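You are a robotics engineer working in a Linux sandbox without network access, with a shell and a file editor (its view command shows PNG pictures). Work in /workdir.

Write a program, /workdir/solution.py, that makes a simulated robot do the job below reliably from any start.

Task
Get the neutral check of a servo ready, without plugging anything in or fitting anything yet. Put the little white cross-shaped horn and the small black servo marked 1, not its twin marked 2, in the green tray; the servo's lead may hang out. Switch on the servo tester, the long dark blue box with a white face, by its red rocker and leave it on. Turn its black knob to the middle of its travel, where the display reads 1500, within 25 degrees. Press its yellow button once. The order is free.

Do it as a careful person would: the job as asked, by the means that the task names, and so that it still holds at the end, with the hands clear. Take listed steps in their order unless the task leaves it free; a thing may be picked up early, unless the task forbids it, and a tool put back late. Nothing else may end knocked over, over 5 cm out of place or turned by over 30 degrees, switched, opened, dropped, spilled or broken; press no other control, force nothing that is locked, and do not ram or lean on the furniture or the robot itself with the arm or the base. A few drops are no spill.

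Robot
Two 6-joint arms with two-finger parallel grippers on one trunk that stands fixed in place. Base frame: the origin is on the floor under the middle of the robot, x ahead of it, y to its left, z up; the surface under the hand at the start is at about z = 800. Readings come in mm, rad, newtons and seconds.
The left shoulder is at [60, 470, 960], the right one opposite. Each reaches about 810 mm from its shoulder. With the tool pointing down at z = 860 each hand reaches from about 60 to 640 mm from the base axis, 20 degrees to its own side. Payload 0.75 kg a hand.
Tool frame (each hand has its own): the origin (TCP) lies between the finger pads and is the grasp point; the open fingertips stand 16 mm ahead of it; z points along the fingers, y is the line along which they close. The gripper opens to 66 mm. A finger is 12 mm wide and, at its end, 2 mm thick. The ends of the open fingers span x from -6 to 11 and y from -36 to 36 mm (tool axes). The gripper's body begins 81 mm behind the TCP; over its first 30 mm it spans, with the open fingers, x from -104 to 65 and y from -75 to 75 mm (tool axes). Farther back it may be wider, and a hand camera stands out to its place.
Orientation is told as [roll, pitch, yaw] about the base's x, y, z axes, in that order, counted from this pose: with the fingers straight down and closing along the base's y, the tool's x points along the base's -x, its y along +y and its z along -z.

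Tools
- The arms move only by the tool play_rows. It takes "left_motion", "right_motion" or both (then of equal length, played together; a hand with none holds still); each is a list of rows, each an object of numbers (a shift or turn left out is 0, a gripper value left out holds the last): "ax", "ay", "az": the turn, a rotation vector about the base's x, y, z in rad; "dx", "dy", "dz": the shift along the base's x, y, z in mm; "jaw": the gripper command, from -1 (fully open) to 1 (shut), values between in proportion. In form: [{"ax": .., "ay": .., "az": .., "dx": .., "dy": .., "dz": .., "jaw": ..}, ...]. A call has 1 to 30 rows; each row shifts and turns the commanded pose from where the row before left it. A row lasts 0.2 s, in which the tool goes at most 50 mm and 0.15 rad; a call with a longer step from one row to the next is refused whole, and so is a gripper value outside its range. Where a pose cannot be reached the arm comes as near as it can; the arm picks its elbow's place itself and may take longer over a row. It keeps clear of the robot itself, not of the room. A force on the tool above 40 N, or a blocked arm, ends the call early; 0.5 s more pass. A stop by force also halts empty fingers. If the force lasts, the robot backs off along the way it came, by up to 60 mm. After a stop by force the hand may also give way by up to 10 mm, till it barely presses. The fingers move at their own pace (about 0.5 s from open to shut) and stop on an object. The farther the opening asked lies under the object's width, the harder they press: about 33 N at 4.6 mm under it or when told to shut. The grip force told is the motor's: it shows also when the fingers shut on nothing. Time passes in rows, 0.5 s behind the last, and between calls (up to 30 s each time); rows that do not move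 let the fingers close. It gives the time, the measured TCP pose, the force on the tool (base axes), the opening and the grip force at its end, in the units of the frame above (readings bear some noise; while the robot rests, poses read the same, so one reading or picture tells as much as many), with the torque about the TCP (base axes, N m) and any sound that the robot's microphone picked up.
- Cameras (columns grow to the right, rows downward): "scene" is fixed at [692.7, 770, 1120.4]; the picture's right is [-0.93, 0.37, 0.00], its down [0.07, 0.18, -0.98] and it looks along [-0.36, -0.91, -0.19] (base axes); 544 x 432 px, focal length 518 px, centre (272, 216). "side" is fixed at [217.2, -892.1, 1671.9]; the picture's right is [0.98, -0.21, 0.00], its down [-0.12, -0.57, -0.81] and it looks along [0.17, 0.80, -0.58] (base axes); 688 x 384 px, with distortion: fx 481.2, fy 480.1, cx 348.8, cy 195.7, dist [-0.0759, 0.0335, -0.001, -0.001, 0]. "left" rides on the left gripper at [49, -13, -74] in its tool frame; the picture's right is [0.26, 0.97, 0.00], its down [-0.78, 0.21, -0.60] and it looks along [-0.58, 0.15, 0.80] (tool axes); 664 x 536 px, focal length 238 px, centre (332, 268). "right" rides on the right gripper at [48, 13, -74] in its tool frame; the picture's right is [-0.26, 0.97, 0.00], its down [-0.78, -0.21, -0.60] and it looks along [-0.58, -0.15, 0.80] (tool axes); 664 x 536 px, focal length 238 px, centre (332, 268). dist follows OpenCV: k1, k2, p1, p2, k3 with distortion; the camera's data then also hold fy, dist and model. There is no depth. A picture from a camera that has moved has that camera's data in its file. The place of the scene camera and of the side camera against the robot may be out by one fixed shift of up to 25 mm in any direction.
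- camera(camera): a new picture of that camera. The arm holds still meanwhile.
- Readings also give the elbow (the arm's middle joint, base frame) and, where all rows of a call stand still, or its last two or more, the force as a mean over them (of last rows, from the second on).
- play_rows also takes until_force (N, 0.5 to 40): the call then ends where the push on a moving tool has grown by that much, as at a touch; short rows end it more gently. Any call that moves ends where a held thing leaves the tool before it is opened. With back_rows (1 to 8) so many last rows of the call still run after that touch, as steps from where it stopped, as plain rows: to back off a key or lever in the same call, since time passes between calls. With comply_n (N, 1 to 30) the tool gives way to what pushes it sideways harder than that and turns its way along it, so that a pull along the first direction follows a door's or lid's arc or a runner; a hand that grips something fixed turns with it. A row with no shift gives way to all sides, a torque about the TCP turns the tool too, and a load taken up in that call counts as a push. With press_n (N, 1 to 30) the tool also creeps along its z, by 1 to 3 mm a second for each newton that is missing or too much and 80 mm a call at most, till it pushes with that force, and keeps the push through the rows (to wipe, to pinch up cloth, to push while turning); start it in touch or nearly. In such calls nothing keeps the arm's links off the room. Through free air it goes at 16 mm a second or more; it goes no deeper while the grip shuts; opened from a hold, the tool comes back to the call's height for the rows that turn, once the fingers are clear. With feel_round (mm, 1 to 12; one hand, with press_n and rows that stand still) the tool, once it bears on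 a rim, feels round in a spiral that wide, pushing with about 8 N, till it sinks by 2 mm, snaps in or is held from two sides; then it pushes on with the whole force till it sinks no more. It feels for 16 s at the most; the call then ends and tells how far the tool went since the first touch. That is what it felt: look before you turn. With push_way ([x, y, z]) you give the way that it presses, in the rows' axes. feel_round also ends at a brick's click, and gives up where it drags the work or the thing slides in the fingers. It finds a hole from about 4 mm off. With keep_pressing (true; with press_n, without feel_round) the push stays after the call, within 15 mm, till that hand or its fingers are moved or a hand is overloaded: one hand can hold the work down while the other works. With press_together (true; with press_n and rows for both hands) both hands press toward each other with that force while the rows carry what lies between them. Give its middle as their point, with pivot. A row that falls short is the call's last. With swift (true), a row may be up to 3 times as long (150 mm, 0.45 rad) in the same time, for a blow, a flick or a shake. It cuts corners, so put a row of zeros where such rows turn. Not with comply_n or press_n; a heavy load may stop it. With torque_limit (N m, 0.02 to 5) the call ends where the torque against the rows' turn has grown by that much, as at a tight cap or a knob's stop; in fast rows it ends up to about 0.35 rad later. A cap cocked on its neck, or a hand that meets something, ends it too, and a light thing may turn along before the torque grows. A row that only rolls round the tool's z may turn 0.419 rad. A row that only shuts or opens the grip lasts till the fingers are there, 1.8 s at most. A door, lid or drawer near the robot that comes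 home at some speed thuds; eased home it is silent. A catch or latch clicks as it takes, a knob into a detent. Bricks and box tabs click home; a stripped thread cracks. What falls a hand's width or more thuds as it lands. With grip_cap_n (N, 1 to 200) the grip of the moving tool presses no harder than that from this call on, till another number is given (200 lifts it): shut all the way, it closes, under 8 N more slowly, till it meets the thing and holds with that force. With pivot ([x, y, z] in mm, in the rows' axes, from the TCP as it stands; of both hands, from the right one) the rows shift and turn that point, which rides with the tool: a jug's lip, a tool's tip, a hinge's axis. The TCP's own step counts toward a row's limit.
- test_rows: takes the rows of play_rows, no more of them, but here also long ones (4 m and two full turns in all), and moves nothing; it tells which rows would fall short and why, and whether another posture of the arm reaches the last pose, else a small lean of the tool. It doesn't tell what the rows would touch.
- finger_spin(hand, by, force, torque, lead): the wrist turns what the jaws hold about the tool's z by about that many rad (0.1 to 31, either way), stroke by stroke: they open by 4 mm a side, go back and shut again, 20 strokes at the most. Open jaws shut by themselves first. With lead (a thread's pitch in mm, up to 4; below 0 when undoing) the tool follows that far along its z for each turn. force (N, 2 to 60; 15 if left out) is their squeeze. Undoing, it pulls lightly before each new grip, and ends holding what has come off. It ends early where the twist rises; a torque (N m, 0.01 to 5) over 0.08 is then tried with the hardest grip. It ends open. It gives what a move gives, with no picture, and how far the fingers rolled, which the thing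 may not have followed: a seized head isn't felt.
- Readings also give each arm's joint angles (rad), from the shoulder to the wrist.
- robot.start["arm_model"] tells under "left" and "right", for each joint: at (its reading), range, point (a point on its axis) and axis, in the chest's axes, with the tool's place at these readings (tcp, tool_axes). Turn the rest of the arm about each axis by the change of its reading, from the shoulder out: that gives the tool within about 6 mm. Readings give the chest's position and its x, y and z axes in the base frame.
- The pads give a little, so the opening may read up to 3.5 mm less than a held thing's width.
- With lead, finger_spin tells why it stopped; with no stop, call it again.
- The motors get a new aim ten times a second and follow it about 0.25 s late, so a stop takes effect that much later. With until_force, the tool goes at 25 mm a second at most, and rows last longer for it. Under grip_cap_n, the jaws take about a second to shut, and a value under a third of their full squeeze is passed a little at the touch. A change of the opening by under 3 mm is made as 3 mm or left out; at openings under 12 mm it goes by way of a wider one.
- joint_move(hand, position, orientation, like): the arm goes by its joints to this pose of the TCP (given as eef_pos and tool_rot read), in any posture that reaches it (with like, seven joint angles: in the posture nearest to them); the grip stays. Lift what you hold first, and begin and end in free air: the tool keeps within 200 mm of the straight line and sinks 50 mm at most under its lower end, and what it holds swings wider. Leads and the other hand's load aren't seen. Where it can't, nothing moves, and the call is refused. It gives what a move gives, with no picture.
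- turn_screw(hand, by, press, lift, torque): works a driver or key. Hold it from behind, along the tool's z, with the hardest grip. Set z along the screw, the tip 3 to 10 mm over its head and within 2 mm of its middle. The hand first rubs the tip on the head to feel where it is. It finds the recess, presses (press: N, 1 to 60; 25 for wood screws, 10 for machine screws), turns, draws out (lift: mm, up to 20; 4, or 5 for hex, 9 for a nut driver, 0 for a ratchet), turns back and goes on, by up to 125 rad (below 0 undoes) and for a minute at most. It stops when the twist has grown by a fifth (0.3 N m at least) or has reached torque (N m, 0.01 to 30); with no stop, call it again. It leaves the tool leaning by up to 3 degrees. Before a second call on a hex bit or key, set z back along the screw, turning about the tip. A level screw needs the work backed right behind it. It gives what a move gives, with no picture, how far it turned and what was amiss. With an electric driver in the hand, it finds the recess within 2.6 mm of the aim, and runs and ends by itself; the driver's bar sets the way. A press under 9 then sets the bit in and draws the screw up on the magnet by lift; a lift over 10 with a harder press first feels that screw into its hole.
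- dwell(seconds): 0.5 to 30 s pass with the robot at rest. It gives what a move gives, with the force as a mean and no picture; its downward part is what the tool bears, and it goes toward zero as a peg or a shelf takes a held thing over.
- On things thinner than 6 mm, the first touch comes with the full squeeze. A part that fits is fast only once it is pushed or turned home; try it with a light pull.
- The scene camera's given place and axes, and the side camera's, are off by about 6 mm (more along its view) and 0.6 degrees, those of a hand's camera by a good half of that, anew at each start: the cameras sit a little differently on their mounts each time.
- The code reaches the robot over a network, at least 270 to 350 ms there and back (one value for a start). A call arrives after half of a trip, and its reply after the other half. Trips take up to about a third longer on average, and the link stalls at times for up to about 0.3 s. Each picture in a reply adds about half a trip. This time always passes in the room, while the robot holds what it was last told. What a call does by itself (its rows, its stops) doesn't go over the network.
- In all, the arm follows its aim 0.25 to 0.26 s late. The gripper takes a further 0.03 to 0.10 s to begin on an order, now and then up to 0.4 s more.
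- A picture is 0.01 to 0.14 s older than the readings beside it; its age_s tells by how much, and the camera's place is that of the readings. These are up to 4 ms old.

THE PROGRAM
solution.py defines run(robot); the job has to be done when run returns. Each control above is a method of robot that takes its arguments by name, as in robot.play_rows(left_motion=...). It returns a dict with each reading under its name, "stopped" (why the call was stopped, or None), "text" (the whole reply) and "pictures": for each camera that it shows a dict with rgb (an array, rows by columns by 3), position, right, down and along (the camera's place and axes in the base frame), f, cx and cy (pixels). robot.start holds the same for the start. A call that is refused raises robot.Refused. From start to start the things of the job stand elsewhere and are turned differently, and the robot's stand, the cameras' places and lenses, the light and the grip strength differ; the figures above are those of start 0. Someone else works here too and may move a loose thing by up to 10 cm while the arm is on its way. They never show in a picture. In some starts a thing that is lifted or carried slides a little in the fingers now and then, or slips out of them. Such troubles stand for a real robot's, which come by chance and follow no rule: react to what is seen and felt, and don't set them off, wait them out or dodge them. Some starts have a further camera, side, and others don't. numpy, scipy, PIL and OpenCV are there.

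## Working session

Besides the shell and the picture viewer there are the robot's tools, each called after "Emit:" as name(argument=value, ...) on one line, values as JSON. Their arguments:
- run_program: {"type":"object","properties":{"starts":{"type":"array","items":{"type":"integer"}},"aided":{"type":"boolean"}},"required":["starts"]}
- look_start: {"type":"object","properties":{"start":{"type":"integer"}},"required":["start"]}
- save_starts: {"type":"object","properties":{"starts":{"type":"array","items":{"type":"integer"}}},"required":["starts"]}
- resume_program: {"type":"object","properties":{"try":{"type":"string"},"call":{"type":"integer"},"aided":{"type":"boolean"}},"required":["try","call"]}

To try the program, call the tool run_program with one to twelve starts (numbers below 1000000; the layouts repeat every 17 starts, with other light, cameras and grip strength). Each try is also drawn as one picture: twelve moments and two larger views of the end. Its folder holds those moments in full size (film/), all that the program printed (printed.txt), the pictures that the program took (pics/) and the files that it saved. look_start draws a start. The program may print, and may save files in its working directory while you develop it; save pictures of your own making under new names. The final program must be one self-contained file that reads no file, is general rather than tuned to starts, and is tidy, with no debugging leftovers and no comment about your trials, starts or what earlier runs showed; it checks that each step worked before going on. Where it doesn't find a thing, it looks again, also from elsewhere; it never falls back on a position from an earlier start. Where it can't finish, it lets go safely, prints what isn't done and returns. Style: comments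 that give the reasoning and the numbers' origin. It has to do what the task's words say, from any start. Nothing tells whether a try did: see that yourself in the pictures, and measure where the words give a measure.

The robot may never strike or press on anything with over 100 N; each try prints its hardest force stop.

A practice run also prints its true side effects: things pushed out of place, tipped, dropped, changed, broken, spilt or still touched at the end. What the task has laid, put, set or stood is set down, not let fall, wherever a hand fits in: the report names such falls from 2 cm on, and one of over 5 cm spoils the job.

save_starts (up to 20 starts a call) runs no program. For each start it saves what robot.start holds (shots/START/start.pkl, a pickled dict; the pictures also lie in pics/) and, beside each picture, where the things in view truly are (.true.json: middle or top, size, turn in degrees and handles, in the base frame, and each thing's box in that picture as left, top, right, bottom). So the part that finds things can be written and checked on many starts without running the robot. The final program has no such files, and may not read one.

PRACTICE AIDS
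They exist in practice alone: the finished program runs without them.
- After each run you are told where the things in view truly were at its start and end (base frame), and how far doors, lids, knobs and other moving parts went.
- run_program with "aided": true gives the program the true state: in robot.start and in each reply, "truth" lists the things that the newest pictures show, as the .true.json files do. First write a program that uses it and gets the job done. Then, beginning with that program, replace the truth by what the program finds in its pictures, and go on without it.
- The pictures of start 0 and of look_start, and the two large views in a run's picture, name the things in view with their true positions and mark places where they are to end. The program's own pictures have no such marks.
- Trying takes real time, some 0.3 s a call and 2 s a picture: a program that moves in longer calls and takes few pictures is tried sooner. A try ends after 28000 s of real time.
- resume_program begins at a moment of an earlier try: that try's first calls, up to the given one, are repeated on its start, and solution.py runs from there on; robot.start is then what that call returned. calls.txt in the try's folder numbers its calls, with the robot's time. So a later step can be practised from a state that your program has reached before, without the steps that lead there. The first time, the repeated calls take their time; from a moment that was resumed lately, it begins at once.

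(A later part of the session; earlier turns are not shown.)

```bash
cd /workdir && ls && wc -l src/*.py && cat src/a_core.py src/b_arm.py
```

```text
build.sh
dev
old
pics
runs
shots
solution.py
src
start0
  228 src/a_core.py
  349 src/b_arm.py
  311 src/c_see.py
  177 src/d_tester.py
  342 src/e_fetch.py
 1407 total
from contextlib import suppress
from itertools import chain, product

import cv2
import numpy as np
from scipy.optimize import minimize
from scipy.spatial.transform import Rotation

BENCH = 800.0                               # height of the bench top, as told
UP = np.array([0.0, 0.0, 1.0])
FINGERS_DOWN = np.diag([-1.0, 1.0, -1.0])   # tool axes at roll = pitch = yaw = 0


class Failed(Exception):
    """A step could not be done; the text says why."""


# --------------------------------------------------------------------------- geometry

def turn(vector):
    return Rotation.from_rotvec(vector).as_matrix()


def turn_between(start, end):
    """Rotation vector, in base axes, that takes one orientation to the other."""
    return Rotation.from_matrix(end @ start.T).as_rotvec()


def about_z(degrees):
    return turn(UP * np.radians(degrees))


def azimuth(vector):
    return float(np.degrees(np.arctan2(vector[1], vector[0])))


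def wrap(degrees, period=360.0):
    return (degrees + period / 2) % period - period / 2


def unit(vectors):
    vectors = np.asarray(vectors, float)
    return vectors / np.maximum(np.linalg.norm(vectors, axis=-1, keepdims=True), 1e-9)


def attitude(heading, lean, roll=0.0):
    """Tool axes with the fingers leaning from straight down toward a heading, then rolled."""
    return about_z(heading) @ turn([0, -np.radians(lean), 0]) @ FINGERS_DOWN @ about_z(roll)


class Pose:
    """A rigid frame: its origin p and its axes, the columns of R."""

    def __init__(self, p, R=np.eye(3)):
        self.p, self.R = np.array(p, float), np.array(R, float)

    def __call__(self, points):
        return np.asarray(points, float) @ self.R.T + self.p

    def __matmul__(self, other):
        return Pose(self(other.p), self.R @ other.R)

    def inverse(self):
        return Pose(-self.p @ self.R, self.R.T)

    def shifted(self, shift):
        return Pose(self.p + shift, self.R)

    def levelled(self, z):
        return Pose([self.p[0], self.p[1], z], about_z(self.yaw))

    @property
    def yaw(self):
        return azimuth(self.R[:, 0])


# --------------------------------------------------------------------------- pictures

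class View:
    """A hand camera's picture with the poses of the camera and of the tool that carries it."""

    def __init__(self, picture, tool, mount, gap):
        self.rgb = np.asarray(picture["rgb"], np.float32)
        self.f, self.centre = picture["f"], np.array([picture["cx"], picture["cy"]]) - 0.5
        self.tool, self.mount, self.gap = tool, mount, gap
        self.free = np.ones(self.rgb.shape[:2], np.float32)

    @property
    def camera(self):
        return self.tool @ self.mount

    def project(self, points):
        local = self.camera.inverse()(points)
        depth = np.maximum(local[..., 2:], 1e-3)     # what lies behind lands far outside
        return np.clip(local[..., :2] / depth * self.f + self.centre, -1e4, 1e4)

    def on_plane(self, pixels, z):
        flat = (np.asarray(pixels, float) - self.centre) / self.f
        rays = np.concatenate([flat, np.ones_like(flat[..., :1])], -1) @ self.camera.R.T
        return self.camera.p + rays * (z - self.camera.p[2]) / np.minimum(rays[..., 2:], -1e-3)

    def sample(self, image, pixels):
        pixels = pixels.astype(np.float32)
        return cv2.remap(image, pixels[..., 0], pixels[..., 1], cv2.INTER_LINEAR)

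    def hide(self, corners):
        """Mark what a convex body covers (corners in the tool frame), with a margin of 3 pixels."""
        hull = cv2.convexHull(self.project(self.tool(corners)).astype(np.int32))
        cv2.fillConvexPoly(self.free, hull, 0)
        cv2.polylines(self.free, [hull], True, 0, 7)

    def plan(self, frame, half_x, half_y, step, image=None):
        """The frame's xy plane seen from above (columns: x, rows: y), and where it is in view."""
        x, y = np.meshgrid(grid(half_x, step), grid(half_y, step))
        pixels = self.project(frame(np.dstack([x, y, 0 * x])))
        image = self.rgb if image is None else image
        return self.sample(image, pixels), self.sample(self.free, pixels) > 0.99


def grid(half, step):
    count = int(round(half / step))
    return np.arange(-count, count + 1) * step


def blur(image, sigma):
    return cv2.GaussianBlur(image, (0, 0), sigma)


def line(a, b, bright, spacing=4.0, span=(0.05, 0.95)):
    """Points on a straight edge; each row holds place, direction and the way to the bright side."""
    a, b = np.array(a, float), np.array(b, float)
    count = max(2, int(np.linalg.norm(b - a) * (span[1] - span[0]) / spacing) + 1)
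    return np.array([[a + (b - a) * s, unit(b - a), bright] for s in np.linspace(*span, count)])


def rectangle(x0, x1, y0, y1, z, outward, spacing=4.0):
    """Edge points of a level rectangle, bright outside (outward = 1) or inside (-1)."""
    return np.concatenate([line((x0, y0, z), (x0, y1, z), (-outward, 0, 0), spacing),
                           line((x1, y0, z), (x1, y1, z), (outward, 0, 0), spacing),
                           line((x0, y0, z), (x1, y0, z), (0, -outward, 0), spacing),
                           line((x0, y1, z), (x1, y1, z), (0, outward, 0), spacing)])


def fit_edges(view, image, edges, guess, slack, reaches, masked=True):
    """Refine a model's pose until its edges lie on the picture's dark-to-bright steps.

    slack: how far the guess may be out (three shifts in mm, three turns in degrees, base axes).
    reaches: how many pixels to search to each side, round by round.
    Returns the pose, and for each edge point whether it is in view and whether it fits.
    """
    pose, moved = guess, np.zeros(6)
    prior = 1 / np.r_[slack[:3], np.radians(slack[3:])] ** 2
    for reach in reaches:
        points = pose(edges[:, 0])
        pixels = view.project(points)
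        along = unit(view.project(points + 0.1 * edges[:, 1] @ pose.R.T) - pixels)
        normal = along[:, ::-1] * [1, -1]
        bright = view.project(points + 0.1 * edges[:, 2] @ pose.R.T) - pixels
        normal *= np.sign((normal * bright).sum(1))[:, None]
        offsets = grid(reach + 1, 0.25)
        track = pixels[:, None] + normal[:, None] * offsets[:, None]
        profile = view.sample(image, track)
        seen = view.sample(view.free, track).min(1) > 0.99 if masked else np.ones(len(edges), bool)
        # A step counts by its size against the local brightness, and more the nearer it lies.
        steps = (profile[:, 8:] - profile[:, :-8]) / (profile.mean(1, keepdims=True) + 20)
        offsets = offsets[4:-4]
        best = (steps * np.exp(-0.25 * (offsets / reach) ** 2)).argmax(1)
        found = seen & (steps[np.arange(len(best)), best] > 0.06)
        target = pixels + normal * offsets[best, None]
        for _ in range(4):
            points = pose(edges[:, 0])
            pixels = view.project(points)
            miss = ((target - pixels) * normal).sum(1)
            slope = np.stack([((view.project(points + 0.01 * axis) - pixels) * normal).sum(1) * 100
                              for axis in np.eye(3)], 1)
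            jacobian = np.c_[slope, np.cross(points - pose.p, slope)]
            # Cauchy weights; neighbouring points share their errors, hence a whole pixel of noise.
            weight = found / (1 + (miss / max(0.5, reach / 4)) ** 2) / max(1.0, reach / 4) ** 2
            change = np.linalg.solve(jacobian.T * weight @ jacobian + np.diag(prior),
                                     jacobian.T @ (weight * miss) - prior * moved)
            pose = Pose(pose.p + change[:3], turn(change[3:]) @ pose.R)
            moved += change
    return pose, seen, found & (np.abs(miss) < 1.0)


# --------------------------------------------------------------------------- the fingers

# Middle of the fingertips' ends in the tool frame, from their outline in the hand cameras.
TIP = np.array([4.0, 0.0, 16.5])


def finger_edges(gap):
    """The outline of both fingertips (tool frame): back edge, end, and front edge."""
    edges = []
    for side in (-1, 1):
        def at(x, out, z):
            return x, side * (gap / 2 + out), z
        edges += [line(at(19.0, 9.8, -20), at(9.0, 2.1, 16.6), (1, 0, 0), 2, (0.2, 0.95)),
                  line(at(9.0, 0, 16.6), at(-0.7, 0, 16.6), (0, 0, 1), 0.7, (0.15, 0.85)),
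                  line(at(-0.7, 0, 16.6), at(-11.7, 2.6, -20), (-1, 0, 0), 2.5, (0.05, 1.3))]
    return np.concatenate(edges)


def hide_gripper(view):
    """Mark what the fingers and, at the picture's foot, the gripper's body cover."""
    tip = [(9, 0, 16.6), (9, 2.1, 16.6), (-0.7, 0, 16.6), (-16, 3.6, -34), (19, 9.8, -20),
           (19, 2.6, -20)]
    root = [(19, 2, -20), (19, 10, -20), (25, 3, -28), (25, 16, -29), (27, 3, -38), (27, 20, -40),
            (20, 30, -60), (20, 2, -60), (-16, 3.6, -34), (-16, 4, -60)]
    for side, part in product((-1, 1), (tip, root)):
        view.hide([(x, side * (view.gap / 2 + out), z) for x, out, z in part])
    view.free[int(0.865 * len(view.free)):] = 0


def fit_mount(view):
    """Where the camera truly sits against its own open fingers, and the share of outline that fits.

    The mount is out by some millimetres (most along the view) and by about half a degree.
    """
    image = blur(view.rgb.mean(2), 0.7)
    pose, _, fits = fit_edges(view, image, finger_edges(view.gap), view.tool,
                              [6, 6, 8, 0.4, 0.4, 0.4], [28, 20, 12, 6, 3, 2, 2], masked=False)
    return pose.inverse() @ view.camera, fits.mean()


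def camera_pose(picture):
    axes = np.c_[picture["right"], picture["down"], picture["along"]]
    return Pose(picture["position"], Rotation.from_matrix(axes).as_matrix())


# --------------------------------------------------------------------------- the arms

# Measured on the arm, joint by joint from the waist to the wrist's roll. The shoulder's figures
# grow with the weight that it bears, that is, with the wrist's distance from it.
STIFFNESS = np.array([43.0, 265.0, 227.0, 78.0, 37.0, 10.4])              # N m per rad
DEAD_BAND = np.array([2.3, 7.0, 6.0, 1.8, 4.5, 2.5]) / 1000               # rad of lead till it moves
SAG = np.array([0.0, 0.0, -6.0, 0.0, -2.0, 0.0]) / 1000                   # rad of lead for weight
SHOULDER_BAND, SHOULDER_SAG = 0.026e-3, -0.053e-3                         # rad per mm of distance
FULL_GAP = 66.0
CLEAR = BENCH + 90                      # fingertips this high pass over the tallest thing, a battery


class Arm:
    """One arm with its camera.

    The joints are soft and stick, so each move is planned in joint angles, given the lead that
    friction and weight ask for, and only then turned into rows. Poses passed in and out are true
    ones: the motors' reading plus the error (twist, offset) last measured in a picture.
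    """

    def __init__(self, robot, side):
        self.robot, self.side = robot, side
        self.reading = robot.start
        model = robot.start["arm_model"][side]
        points = np.array(model["point"]) + robot.start["chest position"]
        self.shoulder, elbow, wrist = points[1], points[3], points[5]
        self.upper = np.linalg.norm(elbow - self.shoulder)
        self.fore = np.linalg.norm(wrist - elbow)
        self.hand = np.linalg.norm(np.array(model["tcp"]) - model["point"][5])
        self.crook = np.arccos((elbow - self.shoulder)[2] / self.upper) - model["at"][1]
        self.mirror = np.array([-1, 1, 1, -1, 1, -1]) if side == "left" else np.ones(6)
        self.command = self.joints                # joint angles that the rows so far have led to
        self.trim = np.zeros(6)                   # lead that the joints ask for beyond the figures
        self.twist, self.offset = np.eye(3), np.zeros(3)
        self.jaw, self.clicked = -1.0, False
        self.told_mount = self.read_pose.inverse() @ camera_pose(robot.start["pictures"][side])
        self.mount, self.mount_fit = self.told_mount, 0.0
        self.sync()

    # ---- readings

    @property
    def joints(self):
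        return np.delete(self.reading[self.side + "_joint angles"], 2) * self.mirror

    @property
    def read_pose(self):
        rotation = Rotation.from_euler("xyz", self.reading[self.side + "_tool_rot"]).as_matrix()
        return Pose(self.reading[self.side + "_eef_pos"], rotation @ FINGERS_DOWN)

    @property
    def pose(self):
        return self.corrected(self.read_pose)

    @property
    def tip(self):
        return self.pose(TIP)

    @property
    def gap(self):
        return self.reading[self.side + "_finger_gap"]

    def corrected(self, read):
        return Pose(read.p + self.offset, self.twist @ read.R)

    def heading(self, point):
        return azimuth(np.asarray(point) - self.shoulder)

    # ---- kinematics

    def chain(self, q):
        """The tool's pose at these joint angles, with each joint's place and axis."""
        waist = turn(UP * q[0])
        fore = waist @ turn([0, q[1] + q[2], 0])
        rolled = fore @ turn(UP * q[3])
        tool = rolled @ turn([0, q[4], 0]) @ turn(UP * q[5])
        elbow = self.shoulder + self.upper * (waist @ turn([0, q[1] + self.crook, 0]))[:, 2]
        wrist = elbow + self.fore * fore[:, 2]
        places = np.array([self.shoulder, self.shoulder, elbow, wrist, wrist, wrist])
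        axes = np.array([UP, waist[:, 1], waist[:, 1], fore[:, 2], rolled[:, 1], tool[:, 2]])
        return Pose(wrist + self.hand * tool[:, 2], tool), places, axes

    def solve(self, pose, spare=6.0):
        """Joint angles for a true pose (elbow up), or None if it is out of comfortable reach.

        spare: mm kept from the stretched arm, where friction would read as a great force.
        """
        tool = self.twist.T @ pose.R
        reach = pose.p - self.offset - self.hand * tool[:, 2] - self.shoulder
        length = np.linalg.norm(reach)
        if not 170 < length < self.upper + self.fore - spare:
            return None
        rise = np.arccos((self.upper ** 2 + length ** 2 - self.fore ** 2) / (2 * self.upper * length))
        fall = np.arccos((self.fore ** 2 + length ** 2 - self.upper ** 2) / (2 * self.fore * length))
        waist, slope = np.arctan2(reach[1], reach[0]), np.arccos(reach[2] / length)
        shoulder = slope - rise - self.crook
        wrist = (turn(UP * waist) @ turn([0, slope + fall, 0])).T @ tool
        q = np.array([waist, shoulder, slope + fall - shoulder, np.arctan2(wrist[1, 2], wrist[0, 2]),
                      np.arccos(wrist[2, 2]), np.arctan2(wrist[2, 1], -wrist[2, 0])])
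        # The joints' ranges less a margin, and a wrist that is neither straight nor flipped.
        fine = shoulder < 1.18 and abs(q[3]) < 1.7 and 0.15 < q[4] < 2.1 and abs(q[5]) < 2.98
        return q if fine else None

    def play_of_joints(self, q):
        """Each joint's dead band and sag in this posture."""
        distance = np.hypot(*(self.chain(q)[1][3] - self.shoulder)[:2]) * np.eye(6)[1]
        return DEAD_BAND + SHOULDER_BAND * distance, SAG + SHOULDER_SAG * distance

    # ---- motion

    def sync(self):
        """Rows only shift the commanded pose, so set it outright, to what holds the hand where it is."""
        self.command = self.joints + self.play_of_joints(self.joints)[1] + self.trim
        pose = self.chain(self.command)[0]
        angles = Rotation.from_matrix(pose.R @ FINGERS_DOWN.T).as_euler("xyz")
        try:
            self.reading = self.robot.joint_move(hand=self.side, position=pose.p.tolist(),
                                                 orientation=angles.tolist(),
                                                 like=self.reading[self.side + "_joint angles"])
        except self.robot.Refused:
            self.command = self.joints            # where a stop leaves the command
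        if self.reading.get("stopped"):
            self.command = self.joints

    def slack(self, q):
        """How many mm the arm is short of being stretched."""
        return self.upper + self.fore - np.linalg.norm(self.chain(q)[1][3] - self.shoulder)

    def rows_to(self, goals, pace):
        """Steps (shift, turn) that lead the command through these joint angles, at most pace mm each.

        Near full stretch the joints' friction reads as up to 38 N, and any haste takes that over the
        40 N stop. So shoulder and elbow go slowly there, and every move starts gently.
        """
        legs = [np.linspace(a, b, 21)[1:] for a, b in zip([self.command, *goals], goals)]
        fine = np.vstack([self.command, *legs])
        swings = np.abs(np.diff(fine, axis=0))
        shifts = np.linalg.norm(np.diff([self.chain(q)[0].p for q in fine], axis=0), axis=1)
        speeds = np.interp([self.slack(q) for q in fine[1:]], [20, 45, 110], [0.012, 0.03, 0.1])
        # A row may turn the tool by 0.15 rad, and the joints' turns may add up.
        needs = np.max([shifts / pace, swings[:, 1:3].max(1) / speeds, swings.sum(1) / 0.145], axis=0)
        rows = np.r_[0, np.cumsum(needs + 1e-6)]
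        count = int(rows[-1]) + 1
        marks = np.r_[0, 0.35, np.arange(1, count + 1)] * rows[-1] / count
        path = [self.chain(q)[0] for q in np.transpose([np.interp(marks, rows, q) for q in fine.T])]
        return [np.r_[b.p - a.p, turn_between(a.R, b.R)] for a, b in zip(path, path[1:])]

    def play(self, steps, **options):
        """Play steps with the present opening; False if the call was stopped."""
        rows = [dict(zip(("dx", "dy", "dz", "ax", "ay", "az"), map(float, step)), jaw=self.jaw) for step in steps]
        for first in range(0, len(rows), 30):
            try:
                self.reading = self.robot.play_rows(**{self.side + "_motion": rows[first:first + 30]}, **options)
            except self.robot.Refused as refusal:
                self.sync()
                raise Failed(f"a move was refused: {refusal}")
            self.clicked |= "click" in self.reading["text"]
            if self.reading["stopped"]:
                self.sync()
                return False
        return True

    def lead(self, goals, pace):
        """Take the command through these joint angles, and give the arm a row's time to follow."""
        steps, self.command = self.rows_to(goals, pace), goals[-1]
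        return self.play(steps + [np.zeros(6)])

    def aim(self, pose):
        """The command that brings the joints from where they are to a true pose."""
        goal = self.solve(pose, 3)
        if goal is None:
            raise Failed(f"the {self.side} hand cannot reach {pose.p.round()}")
        band, sag = self.play_of_joints(goal)
        # A joint within a count of its encoder (1.5 mrad) is left alone, inside its dead band.
        way = np.clip((goal - self.joints) / 0.002, -1, 1)
        return goal + sag + self.trim + way * band

    def push(self, pose, pace=10.0):
        """A move that may meet something; False if it was stopped."""
        return self.lead([self.aim(pose)], pace)

    def move(self, pose, pace=40.0):
        """A move through free air, which also shows what lead the joints ask for."""
        for slower in (1, 2, 4):
            before, gap = self.joints, self.gap
            if self.push(pose, pace / slower):
                break
            # Only near full stretch can friction be taken for a collision; there, try again.
            if slower == 4 or self.slack(self.joints) > 55 or (self.jaw == 1 and self.gap < gap - 8):
                raise Failed(f"the {self.side} hand was stopped on its way")
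        # A joint that has moved trails by its dead band; one that stuck lies within it.
        band, sag = self.play_of_joints(self.joints)
        extra, moved = self.command - self.joints - sag, self.joints - before
        shown = np.where(np.abs(moved) > 0.004, extra - np.sign(moved) * band,
                         np.clip(self.trim, extra - band, extra + band))
        self.trim += 0.5 * (np.clip(shown, -0.03, 0.03) - self.trim)

    def settle(self, pose, within=1.5):
        """Move, and correct until the fingertips are that near, five times at the most."""
        for _ in range(5):
            self.move(pose, 20)
            if np.linalg.norm(self.tip - pose(TIP)) < within:
                break

    def glide(self, pose, pace=40.0):
        """Move with the fingertips on a straight line, in stages that bow by 5 mm at the most."""
        start, tip = self.pose, self.tip
        swing = turn_between(start.R, pose.R)
        count = int(max(np.linalg.norm(pose(TIP) - tip) / 110, np.linalg.norm(swing) / 0.7)) + 1
        for share in np.linspace(0, 1, count + 1)[1:]:
            stage = tips_at(tip + share * (pose(TIP) - tip), turn(share * swing) @ start.R)
            if share == 1 or self.solve(stage) is not None:
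                self.move(stage, pace)

    def lifted(self, pose, z):
        """The pose with the fingertips at least this high, drawn in as far as the reach asks for."""
        angles = self.solve(pose, 0)
        spare = 12 if angles is None else np.clip(self.slack(angles) - 3, 10, 35)
        pose = pose.shifted(UP * max(z - pose(TIP)[2], 0))
        inward = unit((self.shoulder - pose.p) * [1, 1, 0])
        for drawn in range(0, 150, 3):
            if self.solve(pose.shifted(inward * drawn), spare) is not None:
                return pose.shifted(inward * drawn)
        return pose

    def rise(self, z, pace=30.0):
        if self.tip[2] < z - 8:
            self.glide(self.lifted(self.pose, z), pace)

    def travel(self, pose):
        """Go up clear of all that stands on the bench, across, and down to the pose."""
        if np.linalg.norm((pose(TIP) - self.tip)[:2]) > 50:
            self.rise(CLEAR)
            self.glide(self.lifted(pose, CLEAR))
            if pose(TIP)[2] >= CLEAR:
                return
        self.glide(pose)

    def lower_onto(self, pose):
        """Go down, 2 mm at a time, till the hand or its load rests; returns how far above the pose."""
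        for depth in range(-3, 12, 2):
            height = self.tip[2]
            lagging = height - pose(TIP)[2] + depth
            if not self.push(pose.shifted(-UP * depth)) or (lagging > 3 and height - self.tip[2] < 0.6):
                break
        above = self.tip[2] - pose(TIP)[2]
        self.push(self.pose)                      # take the lead off, so that it rests without leaning
        return above

    def lead_for(self, point, force):
        """The extra lead that makes the soft joints push with this force at a point of the tool."""
        tool, places, axes = self.chain(self.joints)
        return np.cross(axes, tool(point) - places) @ force / 1000 / STIFFNESS

    def grip(self, gap, force=200):
        """Set the opening; with a force, shut on a thing no harder than that."""
        self.jaw = float(1 - 2 * gap / FULL_GAP)
        for _ in range(2):                        # a stop by force halts the fingers too
            if self.play(np.zeros((4, 6)), grip_cap_n=force):
                break

    # ---- camera

    def look(self, picture=None):
        picture = picture or self.robot.camera(camera=self.side)["pictures"][self.side]
        read = camera_pose(picture) @ self.told_mount.inverse()
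        view = View(picture, self.corrected(read), self.mount, self.gap)
        if self.mount_fit < 0.9 and self.gap > FULL_GAP - 2:
            mount, fit = fit_mount(view)
            if fit > max(self.mount_fit, 0.6):
                view.mount, self.mount, self.mount_fit = mount, mount, fit
        hide_gripper(view)
        return view

    def learn(self, view, seen, true):
        """Update the reading's error from a thing that the view put at one pose and is at another."""
        tool = true @ seen.inverse() @ view.tool
        self.twist = turn(turn_between(view.tool.R, tool.R)) @ self.twist
        self.offset = self.offset + tool.p - view.tool.p
        view.tool = tool

    def level(self, view, seen, height):
        """Update it from a thing that is known to be level and this high; returns the thing's pose."""
        upright = Pose(view.tool.p, turn(np.cross(seen.R[:, 2], UP))) @ Pose(-view.tool.p)
        true = (upright @ seen).levelled(height)
        self.learn(view, seen, true)
        return true

    def overlook(self, point, height, aside=0.0):
        """A pose with the camera this high above a point, which shows in the picture's free half."""
        for lean in range(15, 60, 5):
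            rotation = attitude(self.heading(point) + aside, lean)
            sight = rotation @ [-0.2, 0, 1]       # the fingers leave free 12 degrees back to 24 ahead
            pose = Pose(point + sight * height / sight[2] - rotation @ self.mount.p, rotation)
            if self.solve(pose, 40 if lean < 45 else 20) is not None:
                return pose
        return None


class Tracker:
    """Follows one thing of known height over an arm's pictures.

    The hand is tilted by some degrees from its reading, so a thing seems to drift as the hand comes
    nearer. The tilt and the height error that make it stand still are solved for and given to the arm.
    """

    def __init__(self, arm, height):
        self.arm, self.height, self.sightings = arm, height, []
        self.twist, self.rise = arm.twist, arm.offset[2]

    def add(self, view, seen):
        """Take in where a view shows the thing; returns its pose as now known."""
        arm = self.arm
        read = Pose(view.tool.p - arm.offset, arm.twist.T @ view.tool.R)
        self.sightings.append((read, view.tool.inverse()(seen.p)))
        change, misfit = self.solve()
        if misfit > 25:                           # far beyond the noise: the thing has been moved
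            self.sightings = self.sightings[-1:]
            self.twist, self.rise = arm.twist, arm.offset[2]
            change, _ = self.solve()
        arm.twist, arm.offset[2] = turn(change[:3]) @ self.twist, self.rise + change[3]
        pixel, local = view.project(seen.p), view.tool.inverse() @ seen
        view.tool = arm.corrected(read)
        return Pose(view.on_plane(pixel, self.height), about_z((view.tool @ local).yaw))

    def solve(self):
        """Least squares for turn (3), rise and the thing's x and y; also the squared misfit."""
        rows = [np.diag([20, 20, 20, 0.25, 0, 0.0])]        # priors of 3 degrees and 4 mm
        sides = [np.zeros(6)]
        for read, local in self.sightings:
            lever = self.twist @ read.R @ local
            ray = self.twist @ read.R @ (local - self.arm.mount.p)
            distance, along = np.linalg.norm(ray), np.outer(unit(ray), unit(ray))
            # The error itself changes with the posture, by about a degree for each radian.
            apart = np.linalg.norm(turn_between(read.R, self.sightings[-1][0].R))
            weight = (np.eye(3) - along) / (0.5 + distance * (0.004 + 0.02 * apart)) + along / (0.025 * distance)
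            rows.append(weight @ np.c_[np.cross(np.eye(3), lever).T, UP, -np.eye(3)[:, :2]])
            place = read.p + [*self.arm.offset[:2], self.rise] + lever
            sides.append(weight @ (UP * self.height - place))
        matrix, side = np.vstack(rows), np.concatenate(sides)
        change = np.linalg.lstsq(matrix, side, rcond=None)[0]
        return change, ((matrix @ change - side) ** 2).sum()


def tips_at(point, rotation, part=TIP):
    """The tool pose that has the fingertips' middle, or another part, at this point."""
    return Pose(np.asarray(point) - rotation @ part, rotation)
```

```bash
cd /workdir && cat src/c_see.py
```

```text
# --------------------------------------------------------------------------- flat patterns

# Middle lines of the bold sans digits on the display and the labels, in hundredths of the type
# size; a digit's cell is 56 wide, its body 69 high and its strokes 12 thick.
STROKES = {
    0: [[28, 64, 16, 59, 11, 44, 11, 24, 16, 9, 28, 5, 40, 9, 45, 24, 45, 44, 40, 59, 28, 64]],
    1: [[12, 53, 29, 64, 30, 5], [12, 5, 47, 5]],
    2: [[11, 51, 15, 60, 28, 64, 40, 60, 44, 49, 39, 38, 22, 24, 10, 6, 46, 6]],
    3: [[11, 53, 16, 61, 28, 64, 39, 61, 43, 51, 37, 40, 25, 35, 39, 31, 45, 20, 40, 8, 28, 5,
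         15, 8, 10, 17]],
    4: [[39, 5, 39, 64, 36, 64, 7, 19, 50, 19]],
    5: [[44, 63, 15, 63, 13, 35, 30, 40, 42, 34, 45, 22, 40, 9, 28, 5, 15, 8, 10, 16]],
    6: [[43, 56, 38, 62, 29, 64, 16, 57, 11, 35, 15, 12, 28, 5, 41, 10, 45, 22, 41, 34, 30, 39,
         13, 31]],
    7: [[9, 63, 46, 63, 32, 40, 24, 20, 22, 5]],
    8: [[28, 36, 16, 41, 12, 51, 17, 61, 28, 64, 39, 61, 44, 51, 40, 41, 28, 36, 15, 31, 10, 20,
         15, 8, 28, 4, 41, 8, 46, 20, 41, 31, 28, 36]],
    9: [[12, 13, 17, 7, 27, 5, 39, 12, 45, 35, 41, 57, 27, 64, 15, 59, 11, 46, 15, 34, 26, 29,
         43, 38]],
}


def glyph(digit, x, y):
    """Whether the digit's ink covers these points, in hundredths of the type size from its middle."""
    points = np.dstack([x + 28, y + 34.5])
    distance = np.full(x.shape, np.inf)
    for stroke in STROKES[digit]:
        corners = np.reshape(stroke, (-1, 2))
        for a, b in zip(corners, corners[1:]):
            share = np.clip((points - a) @ (b - a) / ((b - a) @ (b - a)), 0, 1)
            distance = np.minimum(distance, np.linalg.norm(points - a - share[..., None] * (b - a), axis=2))
    return distance < 6.3


def digit_scores(plan, step, size, digits):
    """How well each digit, in type of this size (mm), matches the bright ink near the plan's middle."""
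    x, y = np.meshgrid(grid(0.28 * size, step), grid(0.42 * size, step))
    scores = []
    for digit in digits:
        ink = blur(glyph(digit, x * 100 / size, y * 100 / size).astype(np.float32), 0.04 * size / step)
        scores.append(cv2.matchTemplate(plan, ink, cv2.TM_CCOEFF_NORMED).max())
    return np.array(scores)


class Pattern:
    """How a flat thing looks from above within a disc. It is matched by normalised correlation,
    which takes no notice of a camera's brightness and little of its colour cast.

    paint(x, y): its colours in its own axes; channels: what is compared, as rows of weights on
    red, green and blue; step: mm a pixel for the search; symmetry: degrees till it looks the same.
    """

    def __init__(self, paint, channels, radius, height, step, symmetry=360):
        self.channels = np.array(channels, np.float32).T
        self.radius, self.height, self.step = radius, height, step
        self.yaws = np.arange(0, symmetry, 10.0)
        x, y = np.meshgrid(grid(radius, step / 4), grid(radius, step / 4))
        sharp = paint(x, y).astype(np.float32) @ self.channels
        self.fine = np.atleast_3d(blur(sharp, 1.6))[::2, ::2]
        self.fine_disc = (np.hypot(x, y) <= radius)[::2, ::2]
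        self.disc = (np.hypot(x, y) <= radius)[::4, ::4].astype(np.float32)
        self.turned = []
        for yaw in self.yaws:
            spin = cv2.getRotationMatrix2D((len(x) // 2, len(x) // 2), -yaw, 1)
            template = np.atleast_3d(cv2.warpAffine(blur(sharp, 3), spin, x.shape))[::4, ::4]
            template = (template - template[self.disc > 0].mean(0)) * self.disc[..., None]
            self.turned.append(template / np.linalg.norm(template))

    def search(self, view, centre, radius, count=3):
        """The best matches within a radius of a place, as (score, pose), the best first."""
        image = view.rgb @ self.channels
        half = radius + self.radius
        plan, seen = view.plan(Pose([*centre[:2], self.height]), half, half, self.step, image)
        if not seen.any():
            return []
        plan = np.atleast_3d(plan)
        plan = (plan - plan[seen].mean(0)) * seen[..., None]

        def over_disc(values):
            return cv2.matchTemplate(values.astype(np.float32), self.disc, cv2.TM_CCORR)

        area = self.disc.sum()
        spread = over_disc((plan ** 2).sum(2)) - sum(over_disc(c) ** 2 for c in plan.transpose(2, 0, 1)) / area
        scores = np.array([cv2.matchTemplate(plan, template, cv2.TM_CCORR) for template in self.turned])
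        # A floor of 8 grey levels under the spread keeps faint wood grain from scoring.
        best = scores.max(0) / np.sqrt(spread + 64 * area) * (over_disc(seen) > 0.6 * area)
        found = []
        for _ in range(count):
            row, column = np.unravel_index(best.argmax(), best.shape)
            if best[row, column] < 0.35:
                break
            x, y = (np.array([column, row]) - len(best) // 2) * self.step + centre[:2]
            yaw = self.yaws[scores[:, row, column].argmax()]
            found.append(self.refine(view, image, Pose([x, y, self.height], about_z(yaw))))
            cv2.circle(best, (int(column), int(row)), int(self.radius / self.step), 0, -1)
        return sorted(found, key=lambda match: -match[0])

    def refine(self, view, image, guess):
        """Tune place, turn and distance; the distance shows in the size, good to some 2 per cent."""
        ray = guess.p - view.camera.p

        def placed(change):
            shift = [change[0] * self.step, change[1] * self.step, 0] + ray * change[3] * 0.03
            return Pose(guess.p + shift, about_z(3 * change[2]) @ guess.R)

        def mismatch(change):
            plan, seen = view.plan(placed(change), self.radius, self.radius, self.step / 2, image)
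            seen &= self.fine_disc
            if seen.sum() < 0.5 * self.fine_disc.sum():
                return 0.0
            a, b = (values - values.mean(0) for values in (np.atleast_3d(plan)[seen], self.fine[seen]))
            return -(a * b).sum() / np.sqrt(((a ** 2).sum() + 16 * len(a)) * (b ** 2).sum()) + 0.001 * change[3] ** 2

        result = minimize(mismatch, np.zeros(4), method="Nelder-Mead", options=dict(
            initial_simplex=np.vstack([np.zeros(4), np.eye(4)]), xatol=0.05, fatol=1e-4))
        return -result.fun, placed(result.x)


def painted(x, ground, *patches):
    """A picture of one ground colour with (mask, colour) patches laid over it."""
    colours = np.tile(np.array(ground, float), x.shape + (1,))
    for mask, colour in patches:
        colours[mask] = colour
    return colours


def box(x, y, x0, x1, y0, y1):
    return (x > x0) & (x < x1) & (y > y0) & (y < y1)


# All measures of the things below are in mm, taken from close pictures; x and y are their own.
WOOD, WHITE, BLACK = (140, 122, 98), (200, 200, 200), (35, 35, 35)


def paint_horn(x, y):
    """A cross of 32 by 17 whose arms taper from 6 to 4 wide; x runs along the long arms."""
    def arm(along, across, length):
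        width = 3.1 - 1.1 * np.minimum(np.abs(along) / (length - 2), 1)
        return np.hypot(np.maximum(np.abs(along) - length + 2, 0), across) < width
    return painted(x, WOOD, (arm(x, y, 16) | arm(y, x, 8.6), WHITE), (np.hypot(x, y) < 0.9, WOOD))


def paint_label(x, y):
    """A servo's side: a label with the number on white beside a teal field; y points to the shaft."""
    number = (glyph(1, (x - NUMBER_X) * 100 / NUMBER_SIZE, y * 100 / NUMBER_SIZE)
              | glyph(2, (x - NUMBER_X) * 100 / NUMBER_SIZE, y * 100 / NUMBER_SIZE))
    return painted(x, BLACK, (box(x, y, -10.6, 10.6, -4.9, 4.9), (50, 135, 128)),
                   (box(x, y, -10.6, -2.6, -4.9, 4.9), WHITE), (number, (120, 120, 120)))


def paint_face(x, y):
    """The tester's face: white, with a blue socket strip, the display and the red rocker."""
    return painted(x, (90, 80, 70), (box(x, y, *FACE), WHITE), (box(x, y, *STRIP), (50, 75, 95)),
                   (box(x, y, *DISPLAY), BLACK), (box(x, y, *ROCKER), (140, 40, 40)))


NUMBER_X, NUMBER_SIZE = -6.6, 10.8
FACE, STRIP = (-48.4, 48.4, -98.5, 98.5), (-45.2, -19.1, -95.6, 95.4)
DISPLAY, ROCKER = (9.6, 35.5, -7.6, 66.8), (1.6, 27.4, 75.7, 92.7)
HORN = Pattern(paint_horn, [(-0.4, 0, 1.4)], 20, BENCH + 4, 1.0, symmetry=180)
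LABEL = Pattern(paint_label, [(0.33, 0.33, 0.33), (-1.2, 0.6, 0.6)], 12, BENCH + 12, 0.8)
TESTER = Pattern(paint_face, [(0, 0.5, 0.5), (-0.7, 0, 0.7)], 112, BENCH + 26.3, 4.0)


def label_number(view, label):
    """1 or 2, or None where the picture does not tell them apart."""
    plan, seen = view.plan(label @ Pose([NUMBER_X, 0, 0]), 3.8, 5.2, 0.2)
    one, two = digit_scores(-plan.mean(2), 0.2, NUMBER_SIZE, (1, 2))
    if seen.all() and max(one, two) > 0.6 and abs(one - two) > 0.12:
        return 1 if one > two else 2
    return None


# --------------------------------------------------------------------------- the tester's face

FACE_EDGES = np.concatenate([rectangle(*FACE, 0, -1), rectangle(*STRIP, 0, 1),
                             rectangle(*DISPLAY, 0, 1, 2.5), rectangle(*ROCKER, 0.7, 1, 2.5)])
# The display's middle, turned so that its text runs along x.
SCREEN = Pose([22.5, 29.6, 0], about_z(-90))
DARK, CENTRED = "dark", "centred"


def fit_face(view, guess, wide):
    """The face's pose, or None if it does not fit; wide: the guess may be a centimetre or two out."""
    image = blur(view.rgb.min(2), 0.6)
    if wide:
        pose, seen, fits = max((fit_edges(view, image, FACE_EDGES, guess.shifted([dx, dy, 0]),
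                                          [20, 20, 12, 5, 5, 5], [12, 8, 5, 3, 2, 2])
                                for dx in (-10, 0, 10) for dy in (-10, 0, 10)),
                               key=lambda result: result[2].sum())
    else:
        pose, seen, fits = fit_edges(view, image, FACE_EDGES, guess, [4, 4, 3, 1.5, 1.5, 1.5], [8, 5, 3, 2, 2])
    return pose if fits.sum() > max(80, 0.7 * seen.sum()) else None


def read_display(view, tester):
    """DARK, the pulse width that it shows, CENTRED for the small line of the centre mode, or None."""
    step = 0.2
    plan, seen = view.plan(tester @ SCREEN, 32, 9, step)
    if not seen.all():
        return None
    # The lit text is white in a green glow. An unlit glass is black, or grey where it mirrors a lamp.
    if np.percentile(plan[..., 1] - plan[..., ::2].max(2), 75) < 10:
        return DARK
    grey = blur(plan.mean(2), 1)
    ink = grey > np.percentile(grey, [20, 97]).mean()
    rows, columns = np.flatnonzero(ink.mean(1) > 0.04), np.flatnonzero(ink.mean(0) > 0.04)
    if len(rows) < 10 or len(columns) < 100:
        return None
    width, height = np.ptp(columns), np.ptp(rows)
    if width > 7 * height:
        return CENTRED if 50 < width * step < 63 and height * step > 3 else None
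    # The digits are followed by "us", 1.08 type sizes wide less the line's side bearings.
    readings = []
    for count in (3, 4):
        size = width / (0.556 * count + 1.08)
        value, scores = 0, []
        for place in range(count):
            middle = columns[0] + (0.556 * place + 0.23) * size, (rows[0] + rows[-1]) / 2
            cell = cv2.getRectSubPix(grey, (int(0.7 * size), int(size)), tuple(map(float, middle)))
            fits = digit_scores(cell, step, size * step, range(10))
            value, scores = 10 * value + int(fits.argmax()), scores + [fits.max()]
        readings.append((min(scores), value))
    score, value = max(readings)
    return value if score > 0.7 and 500 <= value <= 2500 and value % 10 == 0 else None


# --------------------------------------------------------------------------- the tray

TRAY_HALF, TRAY_WALL, TRAY_RIM, TRAY_FLOOR = np.array([75.0, 50.0]), 5.0, 22.0, 3.0


def greenness(rgb):
    """About 0.3 on the tray, lit or shaded, and under 0.1 on wood, white and teal."""
    return (rgb[..., 1] - rgb[..., ::2].max(-1)) / (rgb[..., 1] + 20)


def tray_edges(eye):
    """The tray's outline from an eye in its own axes: the foot of near walls, the rim of the others."""
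    edges = []
    for outward in ([1, 0], [-1, 0], [0, 1], [0, -1]):
        middle, along = TRAY_HALF * outward, (TRAY_HALF - 8) * outward[::-1]
        z = 3 if (eye[:2] - middle) @ outward > 0 else TRAY_RIM - 1      # both are rounded off
        edges.append(line([*(middle - along), z], [*(middle + along), z], [-outward[0], -outward[1], 0], 2.5))
    return edges


def fit_tray(view, guess):
    """The tray's pose near a rough guess, and the share of its outline that fits."""
    image = blur(view.rgb[..., 1] - view.rgb[..., 0] + 60, 0.6)
    pose = guess
    for slack, reaches in (([20, 20, 6, 3, 3, 8], [20, 12, 6]), ([8, 8, 6, 3, 3, 4], [6, 3, 2, 2])):
        edges = np.concatenate(tray_edges(pose.inverse()(view.camera.p)))
        pose, _, fits = fit_edges(view, image, edges, pose, slack, reaches)
    return pose, fits.mean()


def confirm_tray(view, tray):
    """Its refined pose if every wall in this close view is where it should be, else None."""
    walls = tray_edges(tray.inverse()(view.camera.p))
    # Clipped, the greenness keeps no trace of the shadows inside, which could pass for a wall.
    image = np.clip(blur(greenness(view.rgb), 0.8), -0.02, 0.2) * 400 + 60
    pose, seen, fits = fit_edges(view, image, np.concatenate(walls), tray, [6, 6, 3, 1, 1, 3],
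                                 [24, 14, 8, 4, 2, 2])
    wall = np.repeat(range(4), [len(points) for points in walls])
    if fits.sum() > 25 and (np.bincount(wall, fits) >= np.bincount(wall, seen) / 2 - 3).all():
        return pose.levelled(BENCH)
    return None


def find_tray(view):
    """The tray's pose and the share of its outline that fits, or (None, 0)."""
    mask = ((blur(greenness(view.rgb), 0.8) > 0.14) & (view.free > 0)).astype(np.uint8)
    best = None, 0.0
    for contour in cv2.findContours(mask, cv2.RETR_EXTERNAL, cv2.CHAIN_APPROX_SIMPLE)[0]:
        outline = view.on_plane(cv2.convexHull(contour)[:, 0], BENCH + 15)[:, :2].astype(np.float32)
        centre, sides, angle = cv2.minAreaRect(outline)
        # Nothing else that is green is a quarter of the tray's size; far blobs smear out in plan.
        if cv2.contourArea(contour) < 600 or min(sides) < 50 or not 75 < max(sides) < 230:
            continue
        for yaw in (angle, angle + 90):
            best = max(best, fit_tray(view, Pose([*centre, BENCH], about_z(yaw))), key=lambda fit: fit[1])
    return best


def tray_floor(view, tray):
    """Points a millimetre apart over the tray's floor, in its axes, and which of them are covered."""
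    half = TRAY_HALF - TRAY_WALL
    plan, seen = view.plan(tray @ Pose(UP * 9), *half, 1.0)
    plan = blur(plan, 1)
    # The servo's dark case lets some green through, but far less than a shadow does.
    bare = (greenness(plan) > 0.14) & (plan[..., 1] > 0.4 * np.percentile(plan[..., 1], 75))
    x, y = np.meshgrid(grid(half[0], 1.0), grid(half[1], 1.0))
    return np.dstack([x, y, 0 * x + TRAY_FLOOR]), (seen & ~bare).astype(np.uint8)


def free_spot(view, tray, room, shoulder, best):
    """Of the places on the floor with this much room, the one whose distance from a shoulder is best."""
    places, covered = tray_floor(view, tray)
    # Along the edge, the near wall and its white label are seen instead of the floor.
    covered &= np.pad(np.ones(np.array(covered.shape) - 20, np.uint8), 10)
    clear = cv2.distanceTransform(np.pad(1 - covered, 1), cv2.DIST_L2, 5)[1:-1, 1:-1]
    distance = np.linalg.norm((tray(places) - shoulder)[..., :2], axis=2)
    worth = np.minimum(clear, room) - 0.15 * np.abs(distance - best)
    return places.reshape(-1, 3)[worth.argmax()]


def inside(tray, point, margin):
    return bool((np.abs(tray.inverse()(point)[:2]) < TRAY_HALF - TRAY_WALL - margin).all())
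```

```bash
cd /workdir && cat src/d_tester.py
```

```text
# --------------------------------------------------------------------------- looking round

def scan(arm, height):
    """Views of the bench within an arm's reach, ring by ring, each with the point looked at."""
    inward = -np.sign(arm.shoulder[1])
    for distance, heading in ((500, 35), (640, 30), (640, 55), (500, 65), (360, 45), (360, 10),
                              (500, 5), (640, 10)):
        point = Pose([*arm.shoulder[:2], BENCH], about_z(inward * heading))([distance, 0, 0])
        pose = arm.overlook(point, height)
        if pose is not None:
            arm.travel(pose)
            yield arm.look(), point


def views_of(arm, point, height):
    """Views of a point from several sides, since a lamp's glare washes things out from one."""
    for aside, higher in ((0, 0), (25, 25), (-25, 10)):
        pose = arm.overlook(point, height + higher, aside)
        if pose is not None:
            arm.travel(pose)
            yield arm.look()


def least_lean(arm, point, headings, part, leans):
    """The least lean at which the arm brings a part of the tool to a point, and 30 mm above it.

    Leaning gives the arm slack, but makes views and grips poorer, so a steep lean settles for less.
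    """
    for lean in leans:
        spare = np.interp(lean, [30, 58], [42, 12])
        if all(arm.solve(tips_at(point + UP * lift, attitude(heading, lean), part), spare) is not None
               for heading in headings for lift in (0, 30)):
            return lean
    return None


# --------------------------------------------------------------------------- working the tester

ROCKER_ON = np.array([22.0, 84.0, 9.0])     # on the raised "I" half, 8 from the pivot and 2 from the end
ROCKER_WAY = np.array([0.25, 0.0, -1.0])    # square to that half, so the fingers don't slide to the pivot
BUTTON = np.array([-3.7, 50.0, 6.0])        # top of the yellow button
KNOB = np.array([17.3, -60.0, 10.5])        # on the knob's axis, two thirds up
CORNER = np.array([11.0, 0.0, 16.3])        # lowest edge of the shut fingers when they lean outward
PAD = np.array([4.0, 0.0, 12.0])            # where the pads take the knob
NEUTRAL = 1500
DEGREES_PER_US = 270 / 2000                 # the scale runs clockwise from 500 to 2500 over 270 degrees


class Tester:
    """The tester's three steps. It is screwed down, so its face serves to correct the arm's reading."""

    def __init__(self, arm):
        self.arm, self.pose = arm, None

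    def find(self, first_views):
        arm = self.arm
        for view, point in chain(((view, view.camera.p) for view in first_views), scan(arm, 260)):
            for score, guess in TESTER.search(view, point, 500):
                if score < 0.68:                  # the face scores about 0.8, other boxes 0.6
                    break
                for close in views_of(arm, guess.p, 210):
                    for score, rough in TESTER.search(close, guess.p, 90, 1):
                        seen = fit_face(close, rough, wide=True) if score > 0.6 else None
                        if seen is not None:
                            self.pose = arm.level(close, seen, TESTER.height)
                            return
        raise Failed("the tester was not found")

    def sight(self, view, wide=False):
        """Correct the arm's reading by the face in this view; False if the face does not fit."""
        seen = fit_face(view, self.pose, wide) or fit_face(view, self.pose, True)
        if seen is not None:
            self.arm.learn(view, seen, self.pose)
        return seen is not None

    def display(self):
        self.arm.jaw = -1.0
        for view in views_of(self.arm, (self.pose @ SCREEN).p, 125):
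            shown = read_display(view, self.pose) if self.sight(view) else None
            if shown is not None:
                return shown
        raise Failed("the tester's display could not be read")

    def approach(self, pose, heights):
        """Come down over a pose in stages, each corrected by a look at the face."""
        arm = self.arm
        arm.travel(pose.shifted(UP * heights[0]))
        sighted = self.sight(arm.look())
        for height in heights[1:]:
            arm.settle(pose.shifted(UP * height))
            sighted |= self.sight(arm.look())
        if not sighted:
            raise Failed("the tester's face was lost from sight")

    def press(self, control, way, firm):
        """One press with the shut fingers, ever harder until it clicks, and with at least firm N."""
        arm, point = self.arm, self.pose(control)
        heading = arm.heading(point)
        lean = least_lean(arm, point, [heading], CORNER, range(20, 58, 2))
        if lean is None:
            raise Failed("the tester is out of reach")
        pose = tips_at(point, attitude(heading, lean), CORNER)
        arm.grip(0)
        self.approach(pose, (40, 16))
        arm.settle(pose.shifted(UP * 10))
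        # Touch and first push are one sweep and the push only grows: a pause at the touch would let
        # the button's spring throw the soft arm back, and the rest would count as a second press.
        touch, lead = arm.aim(pose), arm.lead_for(CORNER, self.pose.R @ way)
        arm.clicked, goals = False, [touch]
        for force in (6, 9, 13, 18, 24, 31):
            last = arm.clicked and force > firm           # one step past the click takes it fully home
            if not arm.lead(goals + [touch + lead * force], 10) or last:
                break
            if arm.pose(CORNER)[2] < point[2] - 6:        # twice the travel: the fingers have slid off
                break
            goals = []
        arm.rise(point[2] + 45)

    def switch_on(self):
        for attempt in range(4):
            if self.display() != DARK:
                return
            if attempt < 3:
                self.press(ROCKER_ON, ROCKER_WAY, 8 * attempt)
        raise Failed("the display stays dark")

    def stroke(self, degrees):
        """Turn the knob clockwise by this much, or by as much of it as one stroke reaches.

        The knob is too far out for an upright hand, so the leaning hand swings round its axis.
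        """
        arm, point = self.arm, self.pose(KNOB)
        heading = arm.heading(point)
        for most, steepest in ((36, 53), (24, 56), (18, 60)):
            sweep = np.clip(degrees, -most, most)
            headings = heading + np.linspace(sweep / 2, -sweep / 2, 2 + int(abs(sweep) / 9))
            lean = least_lean(arm, point, headings, PAD, range(20, steepest + 1))
            if lean is not None:
                break
        else:
            raise Failed("the knob is out of reach")
        start = tips_at(point, attitude(headings[0], lean), PAD)
        arm.grip(38)                              # the knob is 21 across, its neighbour 28 from its axis
        self.approach(start, (50, 22))
        arm.settle(start)
        arm.grip(0, 10)
        if 17 < arm.gap < 25:
            held = arm.pose(PAD)                  # the stretched arm is stiff, so it must not tug at the knob
            for heading in headings[1:]:
                pose = tips_at(held, attitude(heading, lean), PAD)
                if not (arm.push(pose, 20) or arm.push(pose, 10)):
                    break
        arm.grip(38)
        arm.rise(point[2] + 40)

    def centre_knob(self):
        for strokes in range(13):
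            shown = self.display()
            if shown in (DARK, CENTRED):
                raise Failed("the display shows no pulse width")
            missing = (NEUTRAL - shown) * DEGREES_PER_US
            if abs(missing) <= (6 if strokes < 8 else 20):        # the task allows 25 degrees
                return
            if strokes < 12:
                self.stroke(missing)
        raise Failed(f"the display still reads {shown}")

    def press_button(self):
        """It may be pressed only once, so it is tried again only if the display shows no change."""
        for attempt in range(4):
            if self.display() == CENTRED:
                return
            if attempt < 3:
                self.press(BUTTON, -UP, 8 * attempt)
        raise Failed("the display did not change to its centre mode")
```

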